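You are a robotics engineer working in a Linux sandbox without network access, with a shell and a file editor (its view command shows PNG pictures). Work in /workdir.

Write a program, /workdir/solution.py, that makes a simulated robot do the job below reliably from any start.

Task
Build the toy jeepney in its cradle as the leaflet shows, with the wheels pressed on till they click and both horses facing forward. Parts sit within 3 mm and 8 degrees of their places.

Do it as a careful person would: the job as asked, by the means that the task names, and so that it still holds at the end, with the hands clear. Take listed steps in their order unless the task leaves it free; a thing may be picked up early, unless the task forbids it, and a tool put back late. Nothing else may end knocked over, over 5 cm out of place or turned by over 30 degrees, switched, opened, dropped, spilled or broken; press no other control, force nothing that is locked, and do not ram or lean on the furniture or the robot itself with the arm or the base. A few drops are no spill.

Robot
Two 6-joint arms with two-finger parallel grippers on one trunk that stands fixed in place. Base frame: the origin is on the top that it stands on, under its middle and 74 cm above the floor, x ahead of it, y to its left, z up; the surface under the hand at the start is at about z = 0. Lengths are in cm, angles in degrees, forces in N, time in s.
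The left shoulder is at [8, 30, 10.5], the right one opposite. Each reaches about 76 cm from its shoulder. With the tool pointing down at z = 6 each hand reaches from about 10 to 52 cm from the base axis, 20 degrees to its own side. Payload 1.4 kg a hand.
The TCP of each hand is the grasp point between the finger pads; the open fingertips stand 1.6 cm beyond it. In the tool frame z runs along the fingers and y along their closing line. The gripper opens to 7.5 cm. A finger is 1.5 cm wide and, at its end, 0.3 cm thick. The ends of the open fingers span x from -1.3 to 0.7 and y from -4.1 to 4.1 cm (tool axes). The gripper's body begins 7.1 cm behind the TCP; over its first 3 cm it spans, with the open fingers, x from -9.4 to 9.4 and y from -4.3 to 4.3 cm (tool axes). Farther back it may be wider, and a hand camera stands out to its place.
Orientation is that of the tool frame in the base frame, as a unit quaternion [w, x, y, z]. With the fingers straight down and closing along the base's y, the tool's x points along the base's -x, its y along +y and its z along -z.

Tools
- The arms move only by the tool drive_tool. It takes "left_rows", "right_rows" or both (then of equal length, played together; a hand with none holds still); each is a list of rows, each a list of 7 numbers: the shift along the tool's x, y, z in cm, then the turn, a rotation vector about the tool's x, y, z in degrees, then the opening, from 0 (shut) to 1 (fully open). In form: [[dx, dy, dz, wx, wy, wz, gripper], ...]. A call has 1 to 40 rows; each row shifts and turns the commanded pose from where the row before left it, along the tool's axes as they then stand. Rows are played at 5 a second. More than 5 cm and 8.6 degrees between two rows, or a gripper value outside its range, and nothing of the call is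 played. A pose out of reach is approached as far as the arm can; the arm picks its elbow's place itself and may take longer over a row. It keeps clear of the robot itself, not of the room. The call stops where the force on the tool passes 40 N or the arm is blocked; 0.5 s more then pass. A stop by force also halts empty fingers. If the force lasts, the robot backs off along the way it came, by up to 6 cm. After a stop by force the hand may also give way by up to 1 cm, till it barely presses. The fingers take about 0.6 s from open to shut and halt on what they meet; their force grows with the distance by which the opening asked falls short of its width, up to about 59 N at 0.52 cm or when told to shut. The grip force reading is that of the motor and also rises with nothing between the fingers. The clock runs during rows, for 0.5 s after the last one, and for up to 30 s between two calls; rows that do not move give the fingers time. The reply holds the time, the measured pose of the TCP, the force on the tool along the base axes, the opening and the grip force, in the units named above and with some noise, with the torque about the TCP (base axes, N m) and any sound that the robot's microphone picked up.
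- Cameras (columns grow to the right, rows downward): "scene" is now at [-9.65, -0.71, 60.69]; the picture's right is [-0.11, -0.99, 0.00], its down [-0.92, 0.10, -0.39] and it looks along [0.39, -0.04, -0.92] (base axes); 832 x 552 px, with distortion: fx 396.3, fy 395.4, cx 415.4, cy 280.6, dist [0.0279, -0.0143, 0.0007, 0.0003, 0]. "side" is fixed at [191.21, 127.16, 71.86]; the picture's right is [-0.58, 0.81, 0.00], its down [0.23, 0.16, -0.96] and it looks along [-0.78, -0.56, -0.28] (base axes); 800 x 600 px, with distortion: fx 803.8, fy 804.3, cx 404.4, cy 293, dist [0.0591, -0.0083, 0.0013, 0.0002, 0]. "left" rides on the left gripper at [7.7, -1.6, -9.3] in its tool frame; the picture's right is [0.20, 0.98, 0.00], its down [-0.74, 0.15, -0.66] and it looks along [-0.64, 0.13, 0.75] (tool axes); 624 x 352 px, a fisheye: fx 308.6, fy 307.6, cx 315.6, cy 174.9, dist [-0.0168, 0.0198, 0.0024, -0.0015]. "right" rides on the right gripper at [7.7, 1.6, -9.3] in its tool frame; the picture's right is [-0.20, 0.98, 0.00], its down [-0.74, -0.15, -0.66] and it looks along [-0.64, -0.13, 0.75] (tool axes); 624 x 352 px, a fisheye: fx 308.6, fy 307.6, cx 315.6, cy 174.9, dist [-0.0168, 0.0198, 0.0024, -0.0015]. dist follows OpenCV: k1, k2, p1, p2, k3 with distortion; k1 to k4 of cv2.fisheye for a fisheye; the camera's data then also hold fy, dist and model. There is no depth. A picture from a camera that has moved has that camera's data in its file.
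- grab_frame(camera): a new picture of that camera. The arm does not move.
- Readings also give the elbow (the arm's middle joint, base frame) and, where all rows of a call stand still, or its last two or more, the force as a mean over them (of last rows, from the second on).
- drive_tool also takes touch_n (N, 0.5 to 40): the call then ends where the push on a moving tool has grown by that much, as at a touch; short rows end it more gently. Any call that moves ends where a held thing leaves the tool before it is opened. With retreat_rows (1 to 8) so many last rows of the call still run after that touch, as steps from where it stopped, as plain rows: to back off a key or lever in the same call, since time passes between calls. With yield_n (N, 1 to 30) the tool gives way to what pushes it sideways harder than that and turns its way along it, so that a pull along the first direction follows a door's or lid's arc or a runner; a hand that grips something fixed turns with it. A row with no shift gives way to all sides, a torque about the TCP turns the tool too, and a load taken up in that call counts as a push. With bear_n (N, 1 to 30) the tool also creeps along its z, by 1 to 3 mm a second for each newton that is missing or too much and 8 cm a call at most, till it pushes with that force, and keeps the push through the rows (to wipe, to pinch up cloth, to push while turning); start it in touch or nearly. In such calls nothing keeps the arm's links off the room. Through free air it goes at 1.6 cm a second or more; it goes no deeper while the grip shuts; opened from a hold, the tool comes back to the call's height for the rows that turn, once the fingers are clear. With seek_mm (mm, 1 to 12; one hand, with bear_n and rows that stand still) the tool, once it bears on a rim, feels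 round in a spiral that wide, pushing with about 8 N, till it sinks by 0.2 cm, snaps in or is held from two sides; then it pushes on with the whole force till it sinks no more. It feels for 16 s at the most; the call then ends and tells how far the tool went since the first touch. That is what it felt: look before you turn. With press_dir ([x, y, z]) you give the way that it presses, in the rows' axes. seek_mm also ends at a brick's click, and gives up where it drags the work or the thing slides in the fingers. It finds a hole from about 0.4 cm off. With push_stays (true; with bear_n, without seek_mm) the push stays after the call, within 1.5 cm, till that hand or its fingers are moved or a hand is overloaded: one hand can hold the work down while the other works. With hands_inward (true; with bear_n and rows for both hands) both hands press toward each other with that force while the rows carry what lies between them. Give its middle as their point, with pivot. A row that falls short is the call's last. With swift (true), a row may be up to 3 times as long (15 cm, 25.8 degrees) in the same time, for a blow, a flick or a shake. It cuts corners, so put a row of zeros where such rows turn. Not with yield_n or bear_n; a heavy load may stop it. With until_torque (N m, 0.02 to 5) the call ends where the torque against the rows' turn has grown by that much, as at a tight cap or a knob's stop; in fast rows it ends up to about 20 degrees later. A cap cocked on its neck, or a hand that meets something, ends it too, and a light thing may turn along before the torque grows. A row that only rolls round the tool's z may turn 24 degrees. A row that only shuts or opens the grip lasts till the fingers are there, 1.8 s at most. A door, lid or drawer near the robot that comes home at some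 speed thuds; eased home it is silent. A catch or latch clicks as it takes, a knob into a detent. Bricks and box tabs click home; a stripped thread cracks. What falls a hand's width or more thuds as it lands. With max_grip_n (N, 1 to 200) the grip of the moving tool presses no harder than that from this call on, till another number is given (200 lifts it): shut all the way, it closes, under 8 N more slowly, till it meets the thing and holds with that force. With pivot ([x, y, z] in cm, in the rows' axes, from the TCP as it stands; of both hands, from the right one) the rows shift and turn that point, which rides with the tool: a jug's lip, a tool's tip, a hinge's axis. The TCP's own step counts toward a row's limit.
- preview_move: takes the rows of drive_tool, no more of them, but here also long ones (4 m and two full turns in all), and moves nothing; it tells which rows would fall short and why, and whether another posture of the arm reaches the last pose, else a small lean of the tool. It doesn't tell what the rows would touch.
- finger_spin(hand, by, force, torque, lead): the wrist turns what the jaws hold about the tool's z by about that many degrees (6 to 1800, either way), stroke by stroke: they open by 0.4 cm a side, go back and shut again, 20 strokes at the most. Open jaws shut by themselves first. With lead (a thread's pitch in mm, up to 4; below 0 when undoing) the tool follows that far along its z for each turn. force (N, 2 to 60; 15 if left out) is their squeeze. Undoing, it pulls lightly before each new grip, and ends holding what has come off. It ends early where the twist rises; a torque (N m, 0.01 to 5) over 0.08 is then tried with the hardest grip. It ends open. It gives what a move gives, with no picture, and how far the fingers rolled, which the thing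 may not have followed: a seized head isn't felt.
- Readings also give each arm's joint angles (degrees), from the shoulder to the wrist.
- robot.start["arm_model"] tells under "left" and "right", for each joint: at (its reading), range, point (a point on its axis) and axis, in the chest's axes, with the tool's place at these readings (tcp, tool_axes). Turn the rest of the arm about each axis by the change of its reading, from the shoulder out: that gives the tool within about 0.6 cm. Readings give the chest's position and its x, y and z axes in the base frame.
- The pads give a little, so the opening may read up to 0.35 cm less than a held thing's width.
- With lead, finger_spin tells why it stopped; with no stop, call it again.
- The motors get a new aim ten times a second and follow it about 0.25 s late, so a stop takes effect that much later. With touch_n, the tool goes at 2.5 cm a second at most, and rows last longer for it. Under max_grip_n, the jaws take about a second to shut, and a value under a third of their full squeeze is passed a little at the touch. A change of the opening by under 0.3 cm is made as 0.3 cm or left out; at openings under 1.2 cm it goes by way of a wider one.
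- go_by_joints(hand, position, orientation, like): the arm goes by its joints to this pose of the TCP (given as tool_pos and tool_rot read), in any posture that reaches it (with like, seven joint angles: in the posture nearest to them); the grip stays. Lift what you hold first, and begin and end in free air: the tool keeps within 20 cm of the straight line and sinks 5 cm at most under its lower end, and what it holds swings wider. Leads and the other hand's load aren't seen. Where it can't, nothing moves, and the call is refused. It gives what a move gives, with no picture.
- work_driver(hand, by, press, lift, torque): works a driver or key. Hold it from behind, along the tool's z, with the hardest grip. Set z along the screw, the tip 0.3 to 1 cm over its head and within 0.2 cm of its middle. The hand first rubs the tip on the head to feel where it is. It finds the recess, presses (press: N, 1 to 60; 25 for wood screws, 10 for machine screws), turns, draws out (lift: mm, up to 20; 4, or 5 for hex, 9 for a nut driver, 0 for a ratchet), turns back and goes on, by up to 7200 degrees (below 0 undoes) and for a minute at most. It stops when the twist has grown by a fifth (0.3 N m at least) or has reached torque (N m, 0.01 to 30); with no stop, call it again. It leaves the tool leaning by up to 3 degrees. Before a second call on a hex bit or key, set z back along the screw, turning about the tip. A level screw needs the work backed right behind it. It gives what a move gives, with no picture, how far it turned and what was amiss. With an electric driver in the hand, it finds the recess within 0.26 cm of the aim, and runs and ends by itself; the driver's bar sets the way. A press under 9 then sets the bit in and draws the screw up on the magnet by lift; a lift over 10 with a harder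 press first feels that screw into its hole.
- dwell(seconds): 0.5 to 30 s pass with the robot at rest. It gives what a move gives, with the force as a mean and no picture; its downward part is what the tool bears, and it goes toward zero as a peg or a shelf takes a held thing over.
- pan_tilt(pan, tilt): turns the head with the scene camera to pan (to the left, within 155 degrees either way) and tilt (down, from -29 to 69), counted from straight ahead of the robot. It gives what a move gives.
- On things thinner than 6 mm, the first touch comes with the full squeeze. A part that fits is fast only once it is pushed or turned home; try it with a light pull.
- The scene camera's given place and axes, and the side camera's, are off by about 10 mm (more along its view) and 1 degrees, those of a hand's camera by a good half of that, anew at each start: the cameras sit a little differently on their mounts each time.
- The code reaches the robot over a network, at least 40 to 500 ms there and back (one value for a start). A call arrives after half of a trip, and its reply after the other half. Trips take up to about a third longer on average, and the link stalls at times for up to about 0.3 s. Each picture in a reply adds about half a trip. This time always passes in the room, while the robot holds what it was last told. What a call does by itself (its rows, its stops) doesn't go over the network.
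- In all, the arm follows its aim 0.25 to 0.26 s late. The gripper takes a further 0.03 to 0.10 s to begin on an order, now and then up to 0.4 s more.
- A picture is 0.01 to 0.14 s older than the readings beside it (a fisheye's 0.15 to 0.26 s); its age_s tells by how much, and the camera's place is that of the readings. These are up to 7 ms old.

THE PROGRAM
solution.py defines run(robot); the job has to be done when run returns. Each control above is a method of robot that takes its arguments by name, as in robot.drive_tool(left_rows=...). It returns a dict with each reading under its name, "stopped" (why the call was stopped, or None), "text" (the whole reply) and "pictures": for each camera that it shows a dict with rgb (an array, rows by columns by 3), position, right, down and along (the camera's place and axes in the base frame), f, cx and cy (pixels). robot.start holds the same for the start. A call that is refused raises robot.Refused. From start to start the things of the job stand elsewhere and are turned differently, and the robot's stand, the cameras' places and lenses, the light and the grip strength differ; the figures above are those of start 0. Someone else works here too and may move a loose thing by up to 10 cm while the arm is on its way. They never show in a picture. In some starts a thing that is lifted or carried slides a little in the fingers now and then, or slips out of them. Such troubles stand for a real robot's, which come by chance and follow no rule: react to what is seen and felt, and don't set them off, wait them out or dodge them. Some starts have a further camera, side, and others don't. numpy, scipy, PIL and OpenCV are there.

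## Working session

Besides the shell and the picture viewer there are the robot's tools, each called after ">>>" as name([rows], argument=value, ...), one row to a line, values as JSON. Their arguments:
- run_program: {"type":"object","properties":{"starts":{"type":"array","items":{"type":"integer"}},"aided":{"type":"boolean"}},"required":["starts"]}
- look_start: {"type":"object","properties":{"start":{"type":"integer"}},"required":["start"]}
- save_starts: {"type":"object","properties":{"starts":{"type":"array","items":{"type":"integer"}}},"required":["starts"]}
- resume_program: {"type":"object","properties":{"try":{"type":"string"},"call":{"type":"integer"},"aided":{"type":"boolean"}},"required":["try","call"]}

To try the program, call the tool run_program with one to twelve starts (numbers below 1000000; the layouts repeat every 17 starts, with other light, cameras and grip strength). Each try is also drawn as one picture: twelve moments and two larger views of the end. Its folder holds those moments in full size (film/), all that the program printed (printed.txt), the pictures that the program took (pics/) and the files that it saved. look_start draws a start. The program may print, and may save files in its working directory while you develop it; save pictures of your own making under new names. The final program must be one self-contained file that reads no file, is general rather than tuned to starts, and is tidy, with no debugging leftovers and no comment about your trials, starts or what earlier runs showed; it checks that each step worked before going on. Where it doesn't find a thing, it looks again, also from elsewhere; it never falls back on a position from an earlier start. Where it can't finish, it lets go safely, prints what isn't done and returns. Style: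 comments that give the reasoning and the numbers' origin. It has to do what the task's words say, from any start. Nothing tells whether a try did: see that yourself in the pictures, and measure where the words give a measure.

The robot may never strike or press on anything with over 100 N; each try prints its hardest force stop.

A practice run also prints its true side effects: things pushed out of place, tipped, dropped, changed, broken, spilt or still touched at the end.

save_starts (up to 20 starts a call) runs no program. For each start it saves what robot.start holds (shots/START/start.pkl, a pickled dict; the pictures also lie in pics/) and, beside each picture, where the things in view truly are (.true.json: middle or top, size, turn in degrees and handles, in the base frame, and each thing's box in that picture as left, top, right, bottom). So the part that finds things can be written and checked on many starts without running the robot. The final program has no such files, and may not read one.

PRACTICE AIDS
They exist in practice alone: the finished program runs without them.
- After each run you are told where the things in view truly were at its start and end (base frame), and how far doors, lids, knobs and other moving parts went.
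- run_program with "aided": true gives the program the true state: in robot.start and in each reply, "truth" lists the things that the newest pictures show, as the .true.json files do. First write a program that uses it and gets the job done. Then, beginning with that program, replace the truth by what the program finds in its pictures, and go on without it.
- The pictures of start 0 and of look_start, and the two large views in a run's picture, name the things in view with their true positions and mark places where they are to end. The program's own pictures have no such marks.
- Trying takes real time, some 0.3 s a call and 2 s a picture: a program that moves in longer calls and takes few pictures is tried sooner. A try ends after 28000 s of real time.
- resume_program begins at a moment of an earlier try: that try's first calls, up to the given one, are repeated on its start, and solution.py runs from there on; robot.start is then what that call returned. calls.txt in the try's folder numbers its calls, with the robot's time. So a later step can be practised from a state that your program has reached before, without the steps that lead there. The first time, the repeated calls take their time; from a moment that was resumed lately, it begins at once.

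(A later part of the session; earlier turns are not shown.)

```bash
cd /workdir; cat src/h_arm.py src/d_arm.py src/k_scout.py
```

```text
# ----------------------------------------------------------------------------------------------
# Driving an arm.
# ----------------------------------------------------------------------------------------------
STAND_OFF = 4.5     # cm along the fingers from which a grip is begun, and to which the hand leaves


class Setback(Exception):
    """A step did not work out; the caller looks again and makes a new plan."""


class Impasse(Setback):
    """There is no plan to be made."""


def between_poses(A, B, cm, degrees):
    """Poses from A (left out) to B in a straight line, in steps no greater than these."""
    step = untwist(inv(A) @ B)
    count = int(max(np.linalg.norm(step[:3]) / cm, np.linalg.norm(step[3:]) / (degrees * DEG))) + 1
    return [A @ twist(step * (k + 1) / count) for k in range(count)]


class Arm:
    """Rows move the commanded pose, which is not read back: it is reckoned here."""
    GIVE = np.array([0.2, 0.2, 0.2, 3.0, 3.0, 3.0]) * DEG / 100     # how the joints yield, per N cm

    def __init__(self, robot, world, hand):
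        self.robot, self.world, self.hand, self.name = robot, world, hand, hand.name
        self.clicks = 0
        self.read(robot.start)
        self.command, self.opening, self.held_width = self.reading, OPEN, 0

    def read(self, reply):
        self.reply, self.reading = reply, quaternion_pose(reply, self.name)
        self.q, self.width = self.hand.links.inverse(self.reading)[0][0], reply[self.name + "_width"]
        self.clicks += "heard: snap" in reply["text"]
        self.to_present()

    def to_present(self):
        self.hand.stand_at(self.q, self.width)

    @property
    def load(self):
        return next((thing for thing in self.world.things if thing.known and thing.holder is self.hand), None)

    def play(self, poses):
        """One row for each pose (of the readings), and a row at rest. Tells why it stopped, if so."""
        path = [self.command]
        for T in [*poses, None]:
            path += between_poses(path[-1], path[-1] if T is None else T, 4.95, 8.5)
        steps = [untwist(inv(A) @ B) for A, B in zip(path, path[1:])]
        rows = [[*map(float, np.r_[step[:3], step[3:] / DEG]), float(self.opening / OPEN)] for step in steps]
        for k in range(0, len(rows), 40):
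            try:
                self.read(self.robot.drive_tool(**{self.name + "_rows": rows[k:k + 40]}))
            except self.robot.Refused as refusal:
                raise Setback(f"a move was refused ({refusal})") from refusal
            stopped = self.reply["stopped"]
            self.command = self.reading if stopped else path[min(k + 40, len(rows))]
            trace("play", self, rows[k:k + 40], {})
            if self.load and self.width < self.held_width / 2:
                self.load.fall()
                raise Setback("a part slipped out of the fingers")
            if stopped:
                return stopped
        return None

    def open_to(self, width):
        self.opening = min(width, OPEN)
        self.play([self.command])

    def line_to(self, T, pace, start=None):
        """Commands that lead straight to a true pose at `pace` cm a row. They keep the present
        lead over the reading, which makes up for the joints' sag."""
        q, room = self.hand.posture(T)
        if room < -2 * DEG:
            raise Setback("out of reach")
        goal = self.hand.links.forward(q)[0][0] @ inv(self.reading) @ self.command
        return between_poses(self.command if start is None else start, goal, pace, 4 * pace)

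    def glide(self, T, pace=1.0):
        return self.play(self.line_to(T, pace))

    def stood_off(self, T):
        """The pose drawn back along the fingers, as far as the joints allow."""
        poses = [T @ shift(0, 0, -share * STAND_OFF) for share in (1, 0.75, 0.5)]
        return next((X for X in poses if self.hand.posture(X)[1] > 0.5 * DEG), poses[-1])

    def let_go(self, width):
        """Opens and draws back. A row that only opens lasts till the fingers are open."""
        self.opening = min(width, OPEN)
        self.play([self.command, *self.line_to(self.stood_off(self.hand.pose), 0.8)])

    def miss(self, T):
        """How far (cm) the fingers are from a true pose; a turn counts at 5 cm of lever."""
        step = untwist(inv(self.hand.pose) @ T)
        return np.linalg.norm(step[:3]) + 5 * np.linalg.norm(step[3:])

    def settle(self, T, within=0.08):
        """Friction leaves the arm up to 2 mm short; a second or third go makes that up."""
        for _ in range(3):
            if self.miss(T) > within and self.glide(T):
                raise Setback("the arm was stopped")

    def leading(self, command, force, step=np.zeros(6)):
        """The command, changed so that the pads push harder by `force` (N, base axes) and the tool
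        makes a small `step`. The wrist yields by some 10 degrees under 25 N: it has to lead by that."""
        links, force = self.hand.links, self.reading[:3, :3].T @ force
        by_joint = links.jacobian(self.q)
        lead = np.linalg.solve(by_joint, step) + self.GIVE * (by_joint.T @ np.r_[force, np.cross(PAD, force)])
        return links.forward(links.inverse(command)[0][0] + lead)[0][0]

    def lean(self, newtons, way, unloaded):
        """Pushes with this force along `way`, and brings the tool back to the line and the attitude
        of the reading `unloaded`. One call gets most of the way there."""
        gone = (apply(self.reading, PAD) - apply(unloaded, PAD)) @ way
        more = (newtons + way @ self.reply[self.name + "_ft_force"]) * way
        goal = self.leading(self.command, more, untwist(inv(self.reading) @ shift(gone * way) @ unloaded))
        return self.play(between_poses(self.command, goal, 0.7, 2.5))

    def relax(self):
        """Takes the command's lead back, so that the tool no longer pushes."""
        self.play(between_poses(self.command, self.reading, 1.6, 5))

    def travel(self, goal, opening=None):
        """Goes to a posture by a free way, the slower the nearer it passes things."""
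        widest = max(self.width, opening or 0)
        space = Space(self.world, self.hand, widest)
        found = space.route(self.q, goal, 1.2) or space.route(self.q, goal, 0.4)
        if found is None:
            raise Setback("no free way")
        q, clear = found
        T = self.hand.links.forward(q)[0]
        lengths = np.linalg.norm(np.diff(T[:, :3, 3], axis=0), axis=1)
        angles = Rotation.from_matrix(T[:-1, :3, :3].transpose(0, 2, 1) @ T[1:, :3, :3]).magnitude()
        pace = np.clip(0.3 + 0.2 * np.minimum(clear[:-1], clear[1:]), 0.3, 1)
        rows = np.r_[0, np.cumsum(np.maximum(lengths / 4.6, angles / (7.8 * DEG)) / pace + 1e-6)]
        marks = np.linspace(0, rows[-1], int(rows[-1]) + 2)[1:]
        self.opening = self.opening if opening is None else min(opening, OPEN)
        if self.play(self.hand.links.forward(np.stack([np.interp(marks, rows, joint) for joint in q.T], 1))[0]):
            raise Setback("the arm was stopped")
        if np.linalg.norm(untwist(inv(self.reading) @ self.command) / spread(1.5, 3)) > 1:
            self.command = self.reading     # in free air the lead is small; so the reckoning was off

    def shoot(self):
        reply = self.robot.grab_frame(camera=self.name)
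        self.clicks += "heard: snap" in reply["text"]
        return Shot(self.hand, self.q, self.width, View(reply["pictures"][self.name]))


# ----------------------------------------------------------------------------------------------
# Kinematics. Joints here are (slew, shoulder, elbow, pitch, swing, roll), alike for both arms,
# with swing 0 for a straight wrist. The lengths are those of robot.start["arm_model"].
# ----------------------------------------------------------------------------------------------
SHOULDER, UPPER_ARM, WRIST = (2.0, 10.5), 26.4, 7.4
FOREARM, FOREARM_RISE = np.hypot(24.5, 6.0), np.arctan2(6.0, 24.5)
WRIST_IN_TOOL = np.array([-4.41, 0, -16.63])
LEVEL_TOOL = np.array([[0.0, 0, 1], [0, 1, 0], [-1, 0, 0]])


def turns(axis, angles):
    R = np.zeros((len(angles), 3, 3))
    i, j = (axis + 1) % 3, (axis + 2) % 3
    R[:, axis, axis] = 1
    R[:, i, i] = R[:, j, j] = np.cos(angles)
    R[:, j, i], R[:, i, j] = np.sin(angles), -np.sin(angles)
    return R


class Linkage:
    """Forward and inverse kinematics of one arm, for many postures at once."""

    def __init__(self, model):
        used = [0, 1, 3, 4, 5, 6]
        self.foot = np.r_[model["point"][0][:2], 0.0]
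        spans = np.array(model["range"])[used] - np.array([0, 0, 0, 0, 90, 0])[:, None]
        spans[0] *= model["axis"][0][2]
        self.low, self.high = np.sort(spans * DEG, axis=1).T

    def forward(self, q):
        """Tool poses; the places of shoulder, elbow, pitch joint and wrist; the swing axis."""
        q = np.atleast_2d(q)
        slew = turns(2, q[:, 0])
        forearm, pitch = q[:, 1] + q[:, 2] - np.pi / 2 - FOREARM_RISE, q[:, 1:4].sum(1) - np.pi / 2
        joints = [self.foot + slew @ np.array([SHOULDER[0], 0, SHOULDER[1]])]
        for length, dip in ((UPPER_ARM, q[:, 1] - np.pi / 2), (FOREARM, forearm), (WRIST, pitch)):
            link = slew @ turns(1, dip)
            joints.append(joints[-1] + length * link[:, :, 0])
        T = np.tile(np.eye(4), (len(q), 1, 1))
        T[:, :3, :3] = link @ turns(2, q[:, 4]) @ turns(0, q[:, 5]) @ LEVEL_TOOL
        T[:, :3, 3] = joints[-1] - T[:, :3, :3] @ WRIST_IN_TOOL
        return T, np.stack(joints, 1), link[:, :, 2]

    def inverse(self, T, bias=0):
        """Joint readings for tool poses, if the joints stand `bias` beyond them; and their room."""
        T = np.reshape(T, (-1, 4, 4))
        w = T[:, :3, 3] + T[:, :3, :3] @ WRIST_IN_TOOL - self.foot
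        middle = (self.low[0] + self.high[0]) / 2
        slew = (np.arctan2(w[:, 1], w[:, 0]) - middle + np.pi) % (2 * np.pi) + middle - np.pi
        R = turns(2, -slew) @ T[:, :3, :3] @ LEVEL_TOOL.T
        pitch, swing = np.arctan2(-R[:, 2, 0], R[:, 0, 0]), np.arcsin(np.clip(R[:, 1, 0], -1, 1))
        roll = np.arctan2(-R[:, 1, 2], R[:, 1, 1])
        out = np.hypot(w[:, 0], w[:, 1]) - WRIST * np.cos(pitch) - SHOULDER[0]
        up = w[:, 2] + WRIST * np.sin(pitch) - SHOULDER[1]
        cos_bend = (out ** 2 + up ** 2 - UPPER_ARM ** 2 - FOREARM ** 2) / (2 * UPPER_ARM * FOREARM)
        bend = np.arccos(np.clip(cos_bend, -1, 1))
        shoulder = np.arctan2(out, up) - np.arctan2(FOREARM * np.sin(bend), UPPER_ARM + FOREARM * np.cos(bend))
        elbow = bend + FOREARM_RISE
        q = np.c_[slew, shoulder, elbow, pitch + np.pi / 2 - shoulder - elbow, swing, roll]
        return q - bias, np.where(np.abs(cos_bend) < 1, self.room(q - bias), -1)

    def jacobian(self, q):
        """How the tool moves, in its own axes, with each joint."""
        nearby = self.forward(q + 1e-4 * np.eye(7, 6, -1))[0]
        steps = inv(nearby[0]) @ nearby[1:] * 1e4
        return np.c_[steps[:, :3, 3], steps[:, [2, 0, 1], [1, 2, 0]]].T

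    def room(self, q):
        """Distance (rad) from the limits. A straight elbow counts as one, and so does a wrist within
        7 cm of the slew axis, where small steps of the tool ask for great ones of that joint."""
        forearm, pitch = q[:, 1] + q[:, 2] - FOREARM_RISE, q[:, 1:4].sum(1)
        out = SHOULDER[0] + UPPER_ARM * np.sin(q[:, 1]) + FOREARM * np.sin(forearm) + WRIST * np.sin(pitch)
        return np.c_[q - self.low, self.high - q, (q[:, 2] - FOREARM_RISE) / 3, (out - 7) / 15].min(1)


# ----------------------------------------------------------------------------------------------
# Looking for things.
# ----------------------------------------------------------------------------------------------
FOLDED = np.array([-20, 88, 79, 0]) * DEG       # shoulder to swing, with the hand high and near its foot
IN_SLOT = spread((0.08, 0.08, 0.02), (1, 1, 2))


class Scout:
    """The arms, all the things, and the ways of finding out where these are."""

    def __init__(self, robot):
        self.world = World(robot.start)
        self.arms = {hand: Arm(robot, self.world, hand) for hand in self.world.hands.values()}
        self.left, self.right = self.arms.values()
        self.chassis = self.world.add("chassis")
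        self.boards = {side: self.world.add(name + " board") for side, name in ((1, "left"), (-1, "right"))}
        self.leaflet = self.world.add("leaflet")
        self.missing = {self.leaflet}       # not worth another search until they are needed
        self.loose = [self.world.add(kind) for kind in ("roof", "bonnet", "bench", "bench", "sign")]
        self.roof, self.bonnet, *self.benches, self.sign = self.loose
        # Only the left board carries a windscreen.
        self.stock = {side: [] for side in SIDES}
        for side, board in self.boards.items():
            for kind, T, _ in board_slots(side)[:5 if side > 0 else 4]:
                self.stock[side].append(self.world.add(kind))
                self.stock[side][-1].put(board, T, IN_SLOT)

    def survey(self):
        """The left camera sweeps the table from high up, and all things are sought in its pictures.
        The fingers show in them too, open and nearly shut, which tells how the camera sits."""
        world, shots = self.world, []
        for arm in (self.right, self.left):
            with contextlib.suppress(Setback):
                arm.travel(np.r_[arm.q[0], FOLDED, arm.q[5]])
        for slew in (78, 56, 34, 12, -10, -32, -54, -72):
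            with contextlib.suppress(Setback):
                self.left.travel(np.array([slew, -18, 84, 80, 10, 95]) * DEG, OPEN if slew > 20 else 1.2)
            shots.append(self.left.shoot())
        for k in (2, 3, 1, 4):
            world.track(shots[k], self.left.hand)
        things = (self.chassis, *self.boards.values(), self.leaflet, *self.loose)
        sure = {thing: self.find_in(shots, thing) > 0.5 for thing in things}
        sure[self.sign] &= any(world.read_sign(shot, self.sign) for shot in shots if self.sign.known)
        for arm in self.arms.values():
            arm.to_present()
            arm.hand.parking = self.parking(arm)
        for thing in things:
            if not sure[thing] and thing not in self.missing:
                with contextlib.suppress(Setback):
                    self.search(thing, () if thing.known else shots)

    def parking(self, arm):
        """A folded posture, to which the arm can swing freely, that points away from all the work."""
        q = np.array([np.r_[slew, FOLDED, 0] for slew in np.arange(-135, 136, 15) * DEG])
        work = np.array([thing.pose[:3, 3] for thing in self.world.things if thing.known] +
                        [other.links.foot for other in self.arms if other is not arm.hand])
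        away = cKDTree(work).query(arm.hand.links.forward(q)[0][:, :3, 3] * (1, 1, 0))[0]
        clear, now = Space(self.world, arm.hand, OPEN).clearance(q), np.abs(q[:, 0] - arm.q[0]).argmin()
        tightest = np.array([clear[min(k, now):max(k, now) + 1].min() for k in range(len(q))])
        return q[np.argmax(np.minimum(away, 35) + 10 * tightest - np.abs(q[:, 0]))]

    def use(self, hand):
        """Gives the arm of that hand, with the other one out of its way."""
        for other in self.arms.values():
            if other.hand is not hand and np.abs(other.q - other.hand.parking).max() > 0.1:
                other.travel(other.hand.parking)
        return self.arms[hand]

    def find_in(self, shots, thing, near=None):
        """Seeks a thing afresh in these pictures, anywhere or near a place. Gives the score."""
        side = next((side for side, board in self.boards.items() if board is thing), 0)

        def where(place):
            if self.chassis.known:      # the boards flank it, and the leaflet stands behind it
                x, y, _ = apply(inv(self.chassis.pose), [*place, 0])
                if side * y < 0 or (thing is self.leaflet and np.hypot(x - 30, y) > 25):
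                    return False
            return near is None or np.linalg.norm(place - near[:2]) < 16
        # A board is sought together with its wheels and panel, which tell its ends apart.
        carried = [solid for part in self.world.things if part.holder is thing and part.kind in ("wheel", "panel")
                   for solid in moved(part.shape.solids, part.local)]
        rests = [resting(thing.kind, turn) for turn in [(0, 0, 0), *TUMBLED.get(thing.kind, ())]]
        score = self.world.find(thing, shots, rests, Shape(thing.shape.solids + carried), where)
        if score and thing in self.loose and self.may_lean(thing):
            thing.loosen(spread((0.3, 0.3, 0.5), (8, 8, 2)))
        if score:
            self.world.track_in(shots, thing)
        for arm in self.arms.values():
            arm.to_present()
        return score

    def may_lean(self, thing):
        """A thing that seems to touch another may lie on it."""
        skin = apply(thing.pose, thing.shape.skin)
        return gaps(skin, np.zeros(len(skin)), self.world.bodies([thing])).min() < 0.5

    def vantage(self, place, without=(), eyes=(), facing=None):
        """An arm and a posture with a clear view of the place, from elsewhere than these `eyes`,
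        and if possible of a face with the normal `facing`."""
        options, bodies = [], self.world.bodies(without)
        aim = np.array([0, -np.sin(12 * DEG), np.cos(12 * DEG)])      # the fingers fill the lower half
        for hand, arm in self.arms.items():
            slew = np.arctan2(*(place - hand.links.foot)[1::-1])
            q = np.array([(slew, 0, np.pi / 2, (90 - lean) * DEG, 0, roll * DEG)
                          for lean in (-25, -5, 15, 35, 55) for roll in (-100, -60, -25, 0, 25, 60, 100)])
            cameras = np.tile(hand.links.forward(q)[0] @ hand.camera.local, (4, 1, 1))
            distance, sight = np.repeat([20, 25, 32, 42], len(q)), cameras[:, :3, :3] @ aim
            cameras[:, :3, 3] = place - distance[:, None] * sight
            q, room = hand.postures(cameras @ inv(hand.camera.local))
            clear = Space(self.world, hand, OPEN, other_parked=True).clearance(q)
            hidden = cast([(shape, shift(-place) @ T) for shape, T in bodies], -sight)[0] < distance
            cost = distance / 8 + 5 * (1 + sight[:, 2]) + 0.4 * np.abs(q - arm.q).sum(1) + 20 * hidden
            cost += sum(6 * ramp(sight @ unit(place - eye), 0.8, 1) for eye in eyes) + 2 * (arm is self.right)
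            cost += 0 if facing is None else 10 * ramp(np.abs(sight @ facing), 0.65, 0.3)
            options += [(cost[k], len(options) + k, arm, q[k]) for k in np.flatnonzero((room > 0.05) & (clear > 2.5))]
        if not options:
            raise Setback("no view of the place")
        return min(options, key=lambda option: option[0])[2:]

    def view(self, place, without=(), eyes=(), facing=None):
        arm, q = self.vantage(place, without, eyes, facing)
        self.use(arm.hand).travel(q, None if arm.load else OPEN)
        return arm.shoot()

    def study(self, shot, *things):
        """Follows the things and what holds them; tells for each whether it is where it should be.
        The fingers and the jeepney so far serve as landmarks. The loose things close by are
        checked too: someone may have moved them."""
        world, found = self.world, {}
        if shot.width > 0.3:        # shut fingers hide each other's edges
            world.track(shot, shot.hand)
        for thing in (*things, self.chassis):
            found.update({link: world.follow(shot, link) for link in thing.chain if link.known and link not in found})
        for thing in world.things:
            if thing.known and thing not in found:
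                distance = np.linalg.norm(thing.pose[:3, 3] - shot.hand.camera.pose[:3, 3])
                if thing.chain[0] is self.chassis and thing.kind != "horse" and distance < 28:
                    world.track(shot, thing)
                elif thing.holder is None and thing is not self.leaflet and distance < 35:
                    thing.lost = world.follow(shot, thing) is False and distance < 28
        trace("look", self, shot, things, found)
        return found

    def look(self, arm, *things):
        return self.study(arm.shoot(), *things)

    def shown(self, shot, places):
        """Which of the places a picture shows, from near enough to find a small part there."""
        shot.hand.stand_at(shot.q, shot.width)
        seen, scene = apply(inv(shot.hand.camera.pose), places), self.world.scene(shot.hand)
        self.arms[shot.hand].to_present()
        distance = np.linalg.norm(seen, axis=1)
        return shot.view.shows(shot.view.project(seen), 25) & (distance < 55) & (cast(scene, unit(seen))[0] > distance - 2)

    def keep_above(self, thing):
        """A lost thing may be anywhere within 10 cm. The arms rise above all that, and stay there."""
        top = 7.5 if thing in self.boards.values() else 4.5
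        fence = [(Shape([rod((0, 0), thing.shape.radius + 10, 2, 0, top, ANY)]), shift(thing.pose[:3, 3] * (1, 1, 0)))]
        for hand, arm in self.arms.items():
            space = Space(self.world, hand, OPEN)
            q = np.array([arm.q, *space.exits(arm.q)])
            centres, radii = arm_balls(hand, q, OPEN)
            free = np.array([gaps(balls, radii, fence).min() > 1 for balls in centres])
            if not free[0] and (free & (space.clearance(q) > 1)).any():
                arm.travel(q[np.argmax(free & (space.clearance(q) > 1))])
        self.world.fenced_off = fence

    def search(self, thing, shots=()):
        """Seeks a thing that is lost, or not sure; `shots` have been searched for it in vain."""
        thing.lost = True
        try:
            if thing.placed:
                self.keep_above(thing)
            if not any(self.spotted(shot, thing) for shot in self.sweep(thing, shots)):
                self.missing.add(thing)
        finally:
            self.world.fenced_off = []

    def sweep(self, thing, shots):
        """Pictures of where the thing was, from two sides, then of what none has shown, nearest first."""
        grid = np.array([(x, y, 1.5) for x in range(-25, 71, 6) for y in range(-45, 96, 6)])
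        places = grid[self.world.on_table(grid, -12)]
        start = apply(thing.pose, thing.shape.centre) if thing.placed else places.mean(0)
        places = places[np.argsort(np.linalg.norm(places - start, axis=1))]
        unseen, eyes = np.ones(len(places), bool), []
        for shot in shots:
            unseen &= ~self.shown(shot, places)
        for k in range(16):
            place = start if k < 2 and thing.placed else places[unseen.argmax()]
            unseen &= np.linalg.norm(places - place, axis=1) > 1
            try:
                shot = self.view(place, eyes=eyes[-1:])
            except Setback:
                continue
            eyes.append(shot.hand.camera.pose[:3, 3])
            unseen &= ~self.shown(shot, places)
            unseen |= not unseen.any()
            yield shot

    def spotted(self, shot, thing):
        """Whether the picture shows a lost thing: in its slot after all, or else somewhere else."""
        self.study(shot, *thing.chain[-2:-1])
        if thing.holder is not None:
            thing.lost = False
            if thing.known and self.world.follow(shot, thing):
                return True
        return bool(self.find_in([shot], thing)) and self.confirm(thing, shot)

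    def confirm(self, thing, shot):
        """A find counts if it was seen well and whole, or else if a look from elsewhere bears it out.
        A sign has to be read: other yellow things look like it, and it may be upside down."""
        middle, eyes, is_sign = apply(thing.pose, thing.shape.centre), [shot.hand.camera.pose[:3, 3]], thing is self.sign
        corners = apply(inv(shot.hand.camera.pose) @ thing.pose, thing.shape.skin)
        whole = shot.view.shows(shot.view.project(corners), 10).all() and np.linalg.norm(middle - eyes[0]) < 30
        well_seen = whole and self.world.match(shot, thing).score > 0.62
        if well_seen and not self.may_lean(thing) and (not is_sign or self.world.read_sign(shot, thing)):
            return True
        second = self.view(middle, [thing], eyes, thing.pose[:3, 0] if is_sign else None)
        as_expected = self.study(second, thing)[thing] and self.world.match(second, thing).score > 0.7
        if as_expected or self.find_in([second], thing, middle):
            well_seen &= bool(self.world.track(shot, thing))
            if is_sign and not any(self.world.read_sign(picture, thing) for picture in (second, shot)):
                thing.lost = not (well_seen and thing.pose[2, 2] > 0.8)
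        for arm in self.arms.values():
            arm.to_present()
        return thing.known
```

```bash
cd /workdir; cat src/c_vision.py
```

```text
# ----------------------------------------------------------------------------------------------
# Pictures. A thing's pose is found by laying the edges of its shape on those in a hand camera's
# picture. A "scene" is a list of (shape, pose in the camera's frame), the thing sought first.
# ----------------------------------------------------------------------------------------------
QUARTER_TURN = np.array([[0.0, 1], [-1, 0]])
IMAGE_CIRCLE = 325      # px; the fisheye's picture is black outside this radius
TABLE_TINT = np.array([0.91, 1, 0.92])


def ramp(x, zero, one):
    return np.clip((x - zero) / (one - zero), 0, 1)


def colour_classes(image):
    """How well each pixel suits each colour class, for a picture with the table at 200."""
    hue, sat, val = cv2.split(cv2.cvtColor(cv2.GaussianBlur(image, (0, 0), 0.6) + 4, cv2.COLOR_RGB2HSV))

    def near(centre, inner, outer):
        return ramp(np.abs((hue - centre + 180) % 360 - 180), outer, inner)
    dark = ramp(val, 135, 85) * ramp(sat * val, 32, 18)
    classes = {TABLE: near(120, 45, 70) * ramp(sat, 0.5, 0.35) * ramp(val, 45, 90),
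               BLACK: dark, FINGER: dark, LIGHT: 1 - dark, ANY: np.full_like(val, 0.5),
               CHROME: 0.25 + 0.45 * ramp(val, 60, 130) * ramp(sat, 0.5, 0.25),
               WOOD: near(34, 7, 16) * ramp(sat, 0.22, 0.38) * ramp(val, 25, 50) * ramp(sat, 0.95, 0.75),
               RED: near(2, 12, 22) * ramp(sat, 0.25, 0.45) * ramp(val, 25, 50),
               YELLOW: near(44, 9, 16) * ramp(sat, 0.3, 0.55) * ramp(val, 35, 70),
               BLUE: near(222, 20, 35) * ramp(sat, 0.15, 0.35) * ramp(val, 15, 35),
               GREEN: near(140, 20, 35) * ramp(sat, 0.3, 0.48) * ramp(val, 15, 35),
               PAPER: near(25, 35, 55) * ramp(sat, 0.36, 0.26) * ramp(val, 85, 120)}
    # The sign is yellow, but its face pales under the lamps. Blurred edges of wood give such stripes too.
    pale = near(49, 7, 14) * ramp(sat, 0.1, 0.16) * ramp(val, 150, 200)
    classes[CREAM] = np.maximum(classes[YELLOW], cv2.morphologyEx(pale, cv2.MORPH_OPEN, np.ones((3, 3))))
    return (255 * np.stack([classes[c] for c in sorted(classes)], -1)).astype(np.uint8)


class Lens:
    def __init__(self, picture):
        self.size = np.array(picture["rgb"].shape[1::-1])
        self.focal, self.centre = np.array([picture["f"], picture["fy"]]), np.array([picture["cx"], picture["cy"]])
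        self.stretch = np.r_[np.asarray(picture["dist"])[::-1], 1]

    def project(self, P):
        r = np.hypot(P[..., 0], P[..., 1]) + 1e-9
        angle = np.arctan2(r, P[..., 2])
        return (angle * np.polyval(self.stretch, angle ** 2) / r)[..., None] * P[..., :2] * self.focal + self.centre

    def rays(self, pixels):
        u = (pixels - self.centre) / self.focal
        angle = r = np.linalg.norm(u, axis=-1) + 1e-9
        for _ in range(3):
            angle = r / np.polyval(self.stretch, angle ** 2)
        return np.concatenate([u * (np.sin(angle) / r)[..., None], np.cos(angle)[..., None]], -1)

    def shows(self, pixels, margin=5):
        return ((pixels > margin) & (pixels < self.size - 1 - margin)).all(-1) & \
               (np.linalg.norm(pixels - self.centre, axis=-1) < IMAGE_CIRCLE + 5 - margin)

    def flow(self, T, P):
        """How the pixels of a body's points P move with a small step of its pose T."""
        seen = apply(T, P)
        shifts = np.stack([self.project(seen + 1e-3 * axis) - self.project(seen) for axis in T[:3, :3].T], -1) * 1e3
        return np.concatenate([shifts, np.cross(P[:, None], shifts)], -1)


class View(Lens):
    def __init__(self, picture):
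        super().__init__(picture)
        # Exposure and colour cast vary; the lit part of the pale green table sets them right.
        image = picture["rgb"].astype(np.float32)
        spots = cv2.GaussianBlur(image, (0, 0), 2)[::4, ::4].reshape(-1, 3)
        red, green, blue = spots.T
        table = spots[(green > 1.01 * np.maximum(red, blue)) & (green < 1.3 * red) & (green > 70)]
        if len(table) > 100:
            lit = np.median(table[table[:, 1] >= np.percentile(table[:, 1], 60)], axis=0)
            image *= (200 / lit[1] * np.clip(TABLE_TINT * lit[1] / lit, 0.9, 1.1)).astype(np.float32)
        self.image = image
        self.classes = {0: colour_classes(self.image)}

    def suits(self, pixels, colours, blur=0):
        if blur not in self.classes:
            self.classes[blur] = cv2.blur(self.classes[0], (2 * blur + 1, 2 * blur + 1))
        x, y = np.moveaxis(np.clip(pixels + 0.5, 0, self.size - 1).astype(int), -1, 0)
        return self.classes[blur][y, x, colours] / np.float32(255)

    def colours(self, pixels):
        return cv2.remap(self.image, pixels.astype(np.float32), None, cv2.INTER_LINEAR,
                         borderMode=cv2.BORDER_REPLICATE)


def cast(scene, rays):
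    """For each ray: distance, index in the scene, colour class and normal of what it meets."""
    n = len(rays)
    depth, who, colour, normal = np.full(n, 1e3), np.full(n, -1), np.full(n, TABLE), np.zeros((n, 3))
    for index, (shape, T) in enumerate(scene):
        centre = apply(T, shape.centre)
        along = rays @ centre
        i = np.flatnonzero((centre @ centre - along ** 2 < shape.radius ** 2) & (along > -shape.radius))
        if len(i):
            d, face = shape.cast(inv(T)[:3, 3], rays[i] @ T[:3, :3])
            nearer = d < depth[i]
            i, face = i[nearer], face[nearer]
            depth[i], who[i], colour[i] = d[nearer], index, shape.colour[face]
            normal[i] = shape.normal[face] @ T[:3, :3].T
    return depth, who, colour, normal


class Edges:
    """Points on the edges of a scene's first thing that should show, about `gap` pixels apart."""

    def __init__(self, lens, scene, gap, most=400):
        shape, T = scene[0]
        facing = shape.normal @ inv(T)[:3, 3] > shape.offset
        one, other = facing[shape.face1], facing[shape.face2]
        shown = np.where(shape.smooth, one != other, one | other)
        A, B = apply(T, shape.a[shown]), apply(T, shape.b[shown])
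        ends = np.r_[0, np.cumsum(np.linalg.norm(unit(A) - unit(B), axis=1) * lens.focal[0])]
        gap = max(gap, ends[-1] / (3 * most))
        marks = np.arange(gap / 2, ends[-1], gap)
        k = np.searchsorted(ends, marks) - 1
        P = A[k] + (B - A)[k] * ((marks - ends[k]) / np.diff(ends)[k])[:, None]
        pixels = lens.project(P)
        normal = unit(lens.project(P + 0.01 * unit(B - A)[k]) - pixels) @ QUARTER_TURN
        keep = lens.shows(pixels) & (P[:, 2] > 1)
        P, pixels, normal = P[keep], pixels[keep], normal[keep]

        # Rays just either side tell whether an edge is hidden, and which colours meet at it.
        def beside(offset):
            hits = cast(scene, lens.rays(np.vstack([pixels - offset * normal, pixels + offset * normal])))
            return (h.reshape(2, len(pixels), *h.shape[1:]) for h in hits)
        depth, who, colour, face = beside(0.7)
        distance = np.linalg.norm(P, axis=1)
        slack = 0.2 + distance / 200
        own = (who == 0) & (np.abs(depth - distance) < slack)
        step = (colour[0] != colour[1]) | ((face[0] * face[1]).sum(1) < 0.8) | (np.ptp(depth, axis=0) > 2 * slack)
        keep = own.any(0) & (depth.min(0) > distance - slack) & step
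        self.points, pixels, normal, colour = apply(inv(T), P[keep]), pixels[keep], normal[keep], colour[:, keep]

        # Creases may not show at all, thin stripes blur and chrome takes any colour: they count less.
        _, _, farther, _ = beside(2.5)
        self.plain = colour[0] != colour[1]
        broad = (farther == colour).all(0) & ~np.isin(colour, (CHROME, ANY)).any(0)
        self.trust = np.where(self.plain, np.where(broad, 1, 0.35), 0.12)
        self.length = self.trust.sum() * gap
        colour[(colour == TABLE) & (colour[::-1] == FINGER)] = LIGHT    # the room may be behind a finger
        self.pixels, self.normal, self.colour = pixels, normal, colour
        self.flow = lens.flow(T, self.points)
        self.across = np.einsum("na,nak->nk", self.normal, self.flow)

    def doubt(self, cov):
        """How far (px) the edges may be off for this covariance of the pose."""
        return np.sqrt(np.einsum("nak,kl,nal->", self.flow, cov, self.flow) / len(self.flow))

    def find(self, view, reach):
        """For each point, the offset (px) and quality (0..1) of the best edge within `reach`."""
        offsets = np.arange(-reach - 1.5, reach + 1.6, 0.5)
        line = self.pixels[:, None] + offsets[:, None] * self.normal[:, None]
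        profile = sum(view.colours(line + side * (self.normal @ QUARTER_TURN)[:, None]) for side in (-1.5, 0, 1.5)) / 3
        change = profile[:, 4:] - profile[:, :-4] + profile[:, 3:-1] - profile[:, 1:-3]
        strength = np.linalg.norm(change, axis=2) / 1.5
        before, here, after = strength[:, :-2], strength[:, 1:-1], strength[:, 2:]
        offsets, line = offsets[3:-3], line[:, 3:-3]
        peak = offsets + 0.25 * (before - after) / np.minimum(before - 2 * here + after, -1e-6)
        quality = ((here >= before) & (here > after)) / (1 + ((10 + 0.06 * profile[:, 3:-3].mean(2)) / (here + 1e-6)) ** 2)

        # The right colours have to lie on the right sides, and black is darker than all else.
        (aa, ab), (ba, bb) = [[view.suits(line + side * self.normal[:, None], colour[:, None])
                               for side in (-2, 2)] for colour in self.colour]
        quality *= (0.1 + np.sqrt(aa * bb)) * np.where(aa - ab + bb - ba < -0.1, 0.1, 1)
        dark = np.isin(self.colour, (BLACK, FINGER)).astype(int)
        quality *= np.where((dark[0] - dark[1])[:, None] * change[:, 1:-1].sum(2) < 0, 0.1, 1)
        best = np.arange(len(line)), (quality * np.exp(-(offsets / reach) ** 2)).argmax(1)
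        return np.clip(peak[best], -reach, reach), quality[best]


def presence(view, scene):
    """The share of the first thing's pixels that look more like it than like what is behind it.
    This needs no sharp edges. It is a half if too little shows to tell, or only chrome."""
    shape, T = scene[0]
    P = apply(T, shape.centre + (shape.hi.max(0) - shape.centre) * np.random.default_rng(0).uniform(-0.9, 0.9, (400, 3)))
    P = P[view.shows(view.project(P)) & (P[:, 2] > 1)]
    (_, who, own, _), behind = cast(scene, unit(P)), cast(scene[1:], unit(P))[2]
    use = (who == 0) & (own != behind) & ~np.isin(own, (CHROME, ANY))
    if use.sum() < 60:
        return 0.5
    pixels = view.project(P[use])
    return np.mean(view.suits(pixels, own[use]) > np.maximum(view.suits(pixels, behind[use]) - 0.1, 0.3))


def lettering(view, T):
    """How well the face of a sign at T shows its word upright, and how well upside down.
    The word is 4.4 by 0.65 cm and is compared at 20 px a cm."""
    ink = cv2.putText(np.zeros((60, 400), np.uint8), "PALENGKE", (8, 52), cv2.FONT_HERSHEY_SIMPLEX, 2, 255, 8)
    x, y, w, h = cv2.boundingRect(ink)
    word = np.pad(cv2.resize(ink[y:y + h, x:x + w], (88, 13), interpolation=cv2.INTER_AREA), 3)
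    word, face = cv2.GaussianBlur(word.astype(np.float32), (0, 0), 1.2), np.sign(inv(T)[0, 3])
    grid = np.stack(np.meshgrid(face * np.arange(-52, 53), np.arange(40, 11, -1)), -1) / 20
    dark = -view.colours(view.project(apply(T, np.insert(grid, 0, 0.33 * face, axis=2))))[..., 1]
    return [cv2.matchTemplate(np.rot90(dark, k).copy(), word, cv2.TM_CCOEFF_NORMED).max() for k in (0, 2)]


def rough_step(view, scene, cov, rng):
    """Searches within `cov` for the step that best brings the colours to their sides of the edges.
    Gives the step, its merit (0..1) and the width (px) of the edges that were used."""
    edges = Edges(view, scene, 3, most=130)
    use = edges.plain
    if use.sum() < 6:
        return np.zeros(6), 0, 0
    pixels, normal, flow, (inner, outer) = edges.pixels[use], edges.normal[use], edges.flow[use], edges.colour[:, use]
    blur = int(np.clip(min(edges.doubt(cov) / 3, pixels.std(0).mean() / 5), 1, 5))
    mean, spread, stiffness = np.zeros(6), 2 * cov, np.linalg.inv(cov)
    for count in (400, 150, 150, 150, 150):
        steps = np.vstack([mean, mean + rng.standard_normal((count, 6)) @ np.linalg.cholesky(spread).T])
        moved = pixels + (steps @ flow.reshape(-1, 6).T).reshape(len(steps), -1, 2)
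        merit = (view.suits(moved - (blur + 0.5) * normal, inner, blur) *
                 view.suits(moved + (blur + 0.5) * normal, outer, blur)) @ edges.trust[use] / edges.trust[use].sum()
        best = steps[np.argsort(0.001 * ((steps @ stiffness) * steps).sum(1) - merit)[:20]]
        mean, spread = best.mean(0), 0.8 * np.cov(best.T) + 0.2 * spread
    return best[0], merit.max(), blur


class Match:
    """The pose of a scene's first thing, which is expected there within the covariance `cov`."""
    LEAST = 10          # edge points needed to say anything
    EDGE_ERROR = 0.6    # px; neighbouring points share their errors, so at most 40 count in full

    def __init__(self, view, scene, cov):
        (shape, start), others = scene[0], scene[1:]
        self.pose, self.score, self.length = start, 0, 0
        edges = Edges(view, scene, 3)
        if len(edges.pixels) < self.LEAST:
            return
        doubt, rng, scale = edges.doubt(cov), np.random.default_rng(0), 1
        if edges.length < 15 + 4 * doubt:       # a scrap of a thing fits in too many places
            return
        while doubt * scale > 2.5:
            step, _, blur = rough_step(view, [(shape, self.pose)] + others, cov * scale ** 2, rng)
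            self.pose, scale = self.pose @ twist(step), min(scale / 3, 1.5 * blur / doubt)

        # Rounded edges and errors of the shapes come to about 0.5 mm, which is a pixel at 14 cm.
        stiffness = np.linalg.inv(cov)
        coarse = np.clip(14 / np.median(np.linalg.norm(apply(start, edges.points), axis=1)), 1, 2)
        for reach in coarse * np.array((5, 3.5, 2.5) if doubt > 1.2 else (3.5, 2.5)):
            if self.pose is not start:
                edges = Edges(view, [(shape, self.pose)] + others, 3)
            if len(edges.pixels) < self.LEAST:
                return
            offset, quality = edges.find(view, reach)
            weight = quality * np.sqrt(edges.trust)
            weight *= min(1, 40 / (weight.sum() + 1e-9)) / (coarse * self.EDGE_ERROR) ** 2
            so_far, step = untwist(inv(start) @ self.pose), np.zeros(6)
            for _ in range(5):
                robust = weight / (1 + (3 * (offset - edges.across @ step) / reach) ** 2) ** 2
                self.info = (edges.across.T * robust) @ edges.across
                step = np.linalg.solve(self.info + stiffness, edges.across.T @ (robust * offset) - stiffness @ so_far)
            self.pose = self.pose @ twist(step)
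        fits = quality * np.exp(-((offset - edges.across @ step) / coarse) ** 2 / 2)
        self.step = untwist(inv(start) @ self.pose)
        self.surprise = np.sqrt(self.step @ stiffness @ self.step)      # in standard deviations
        self.score = np.average(fits, weights=edges.trust)
        self.length = edges.length

    @property
    def evidence(self):
        """Edges that are laid anywhere on a busy picture score up to about 0.25."""
        return (self.score - 0.25) * np.sqrt(self.length)
```

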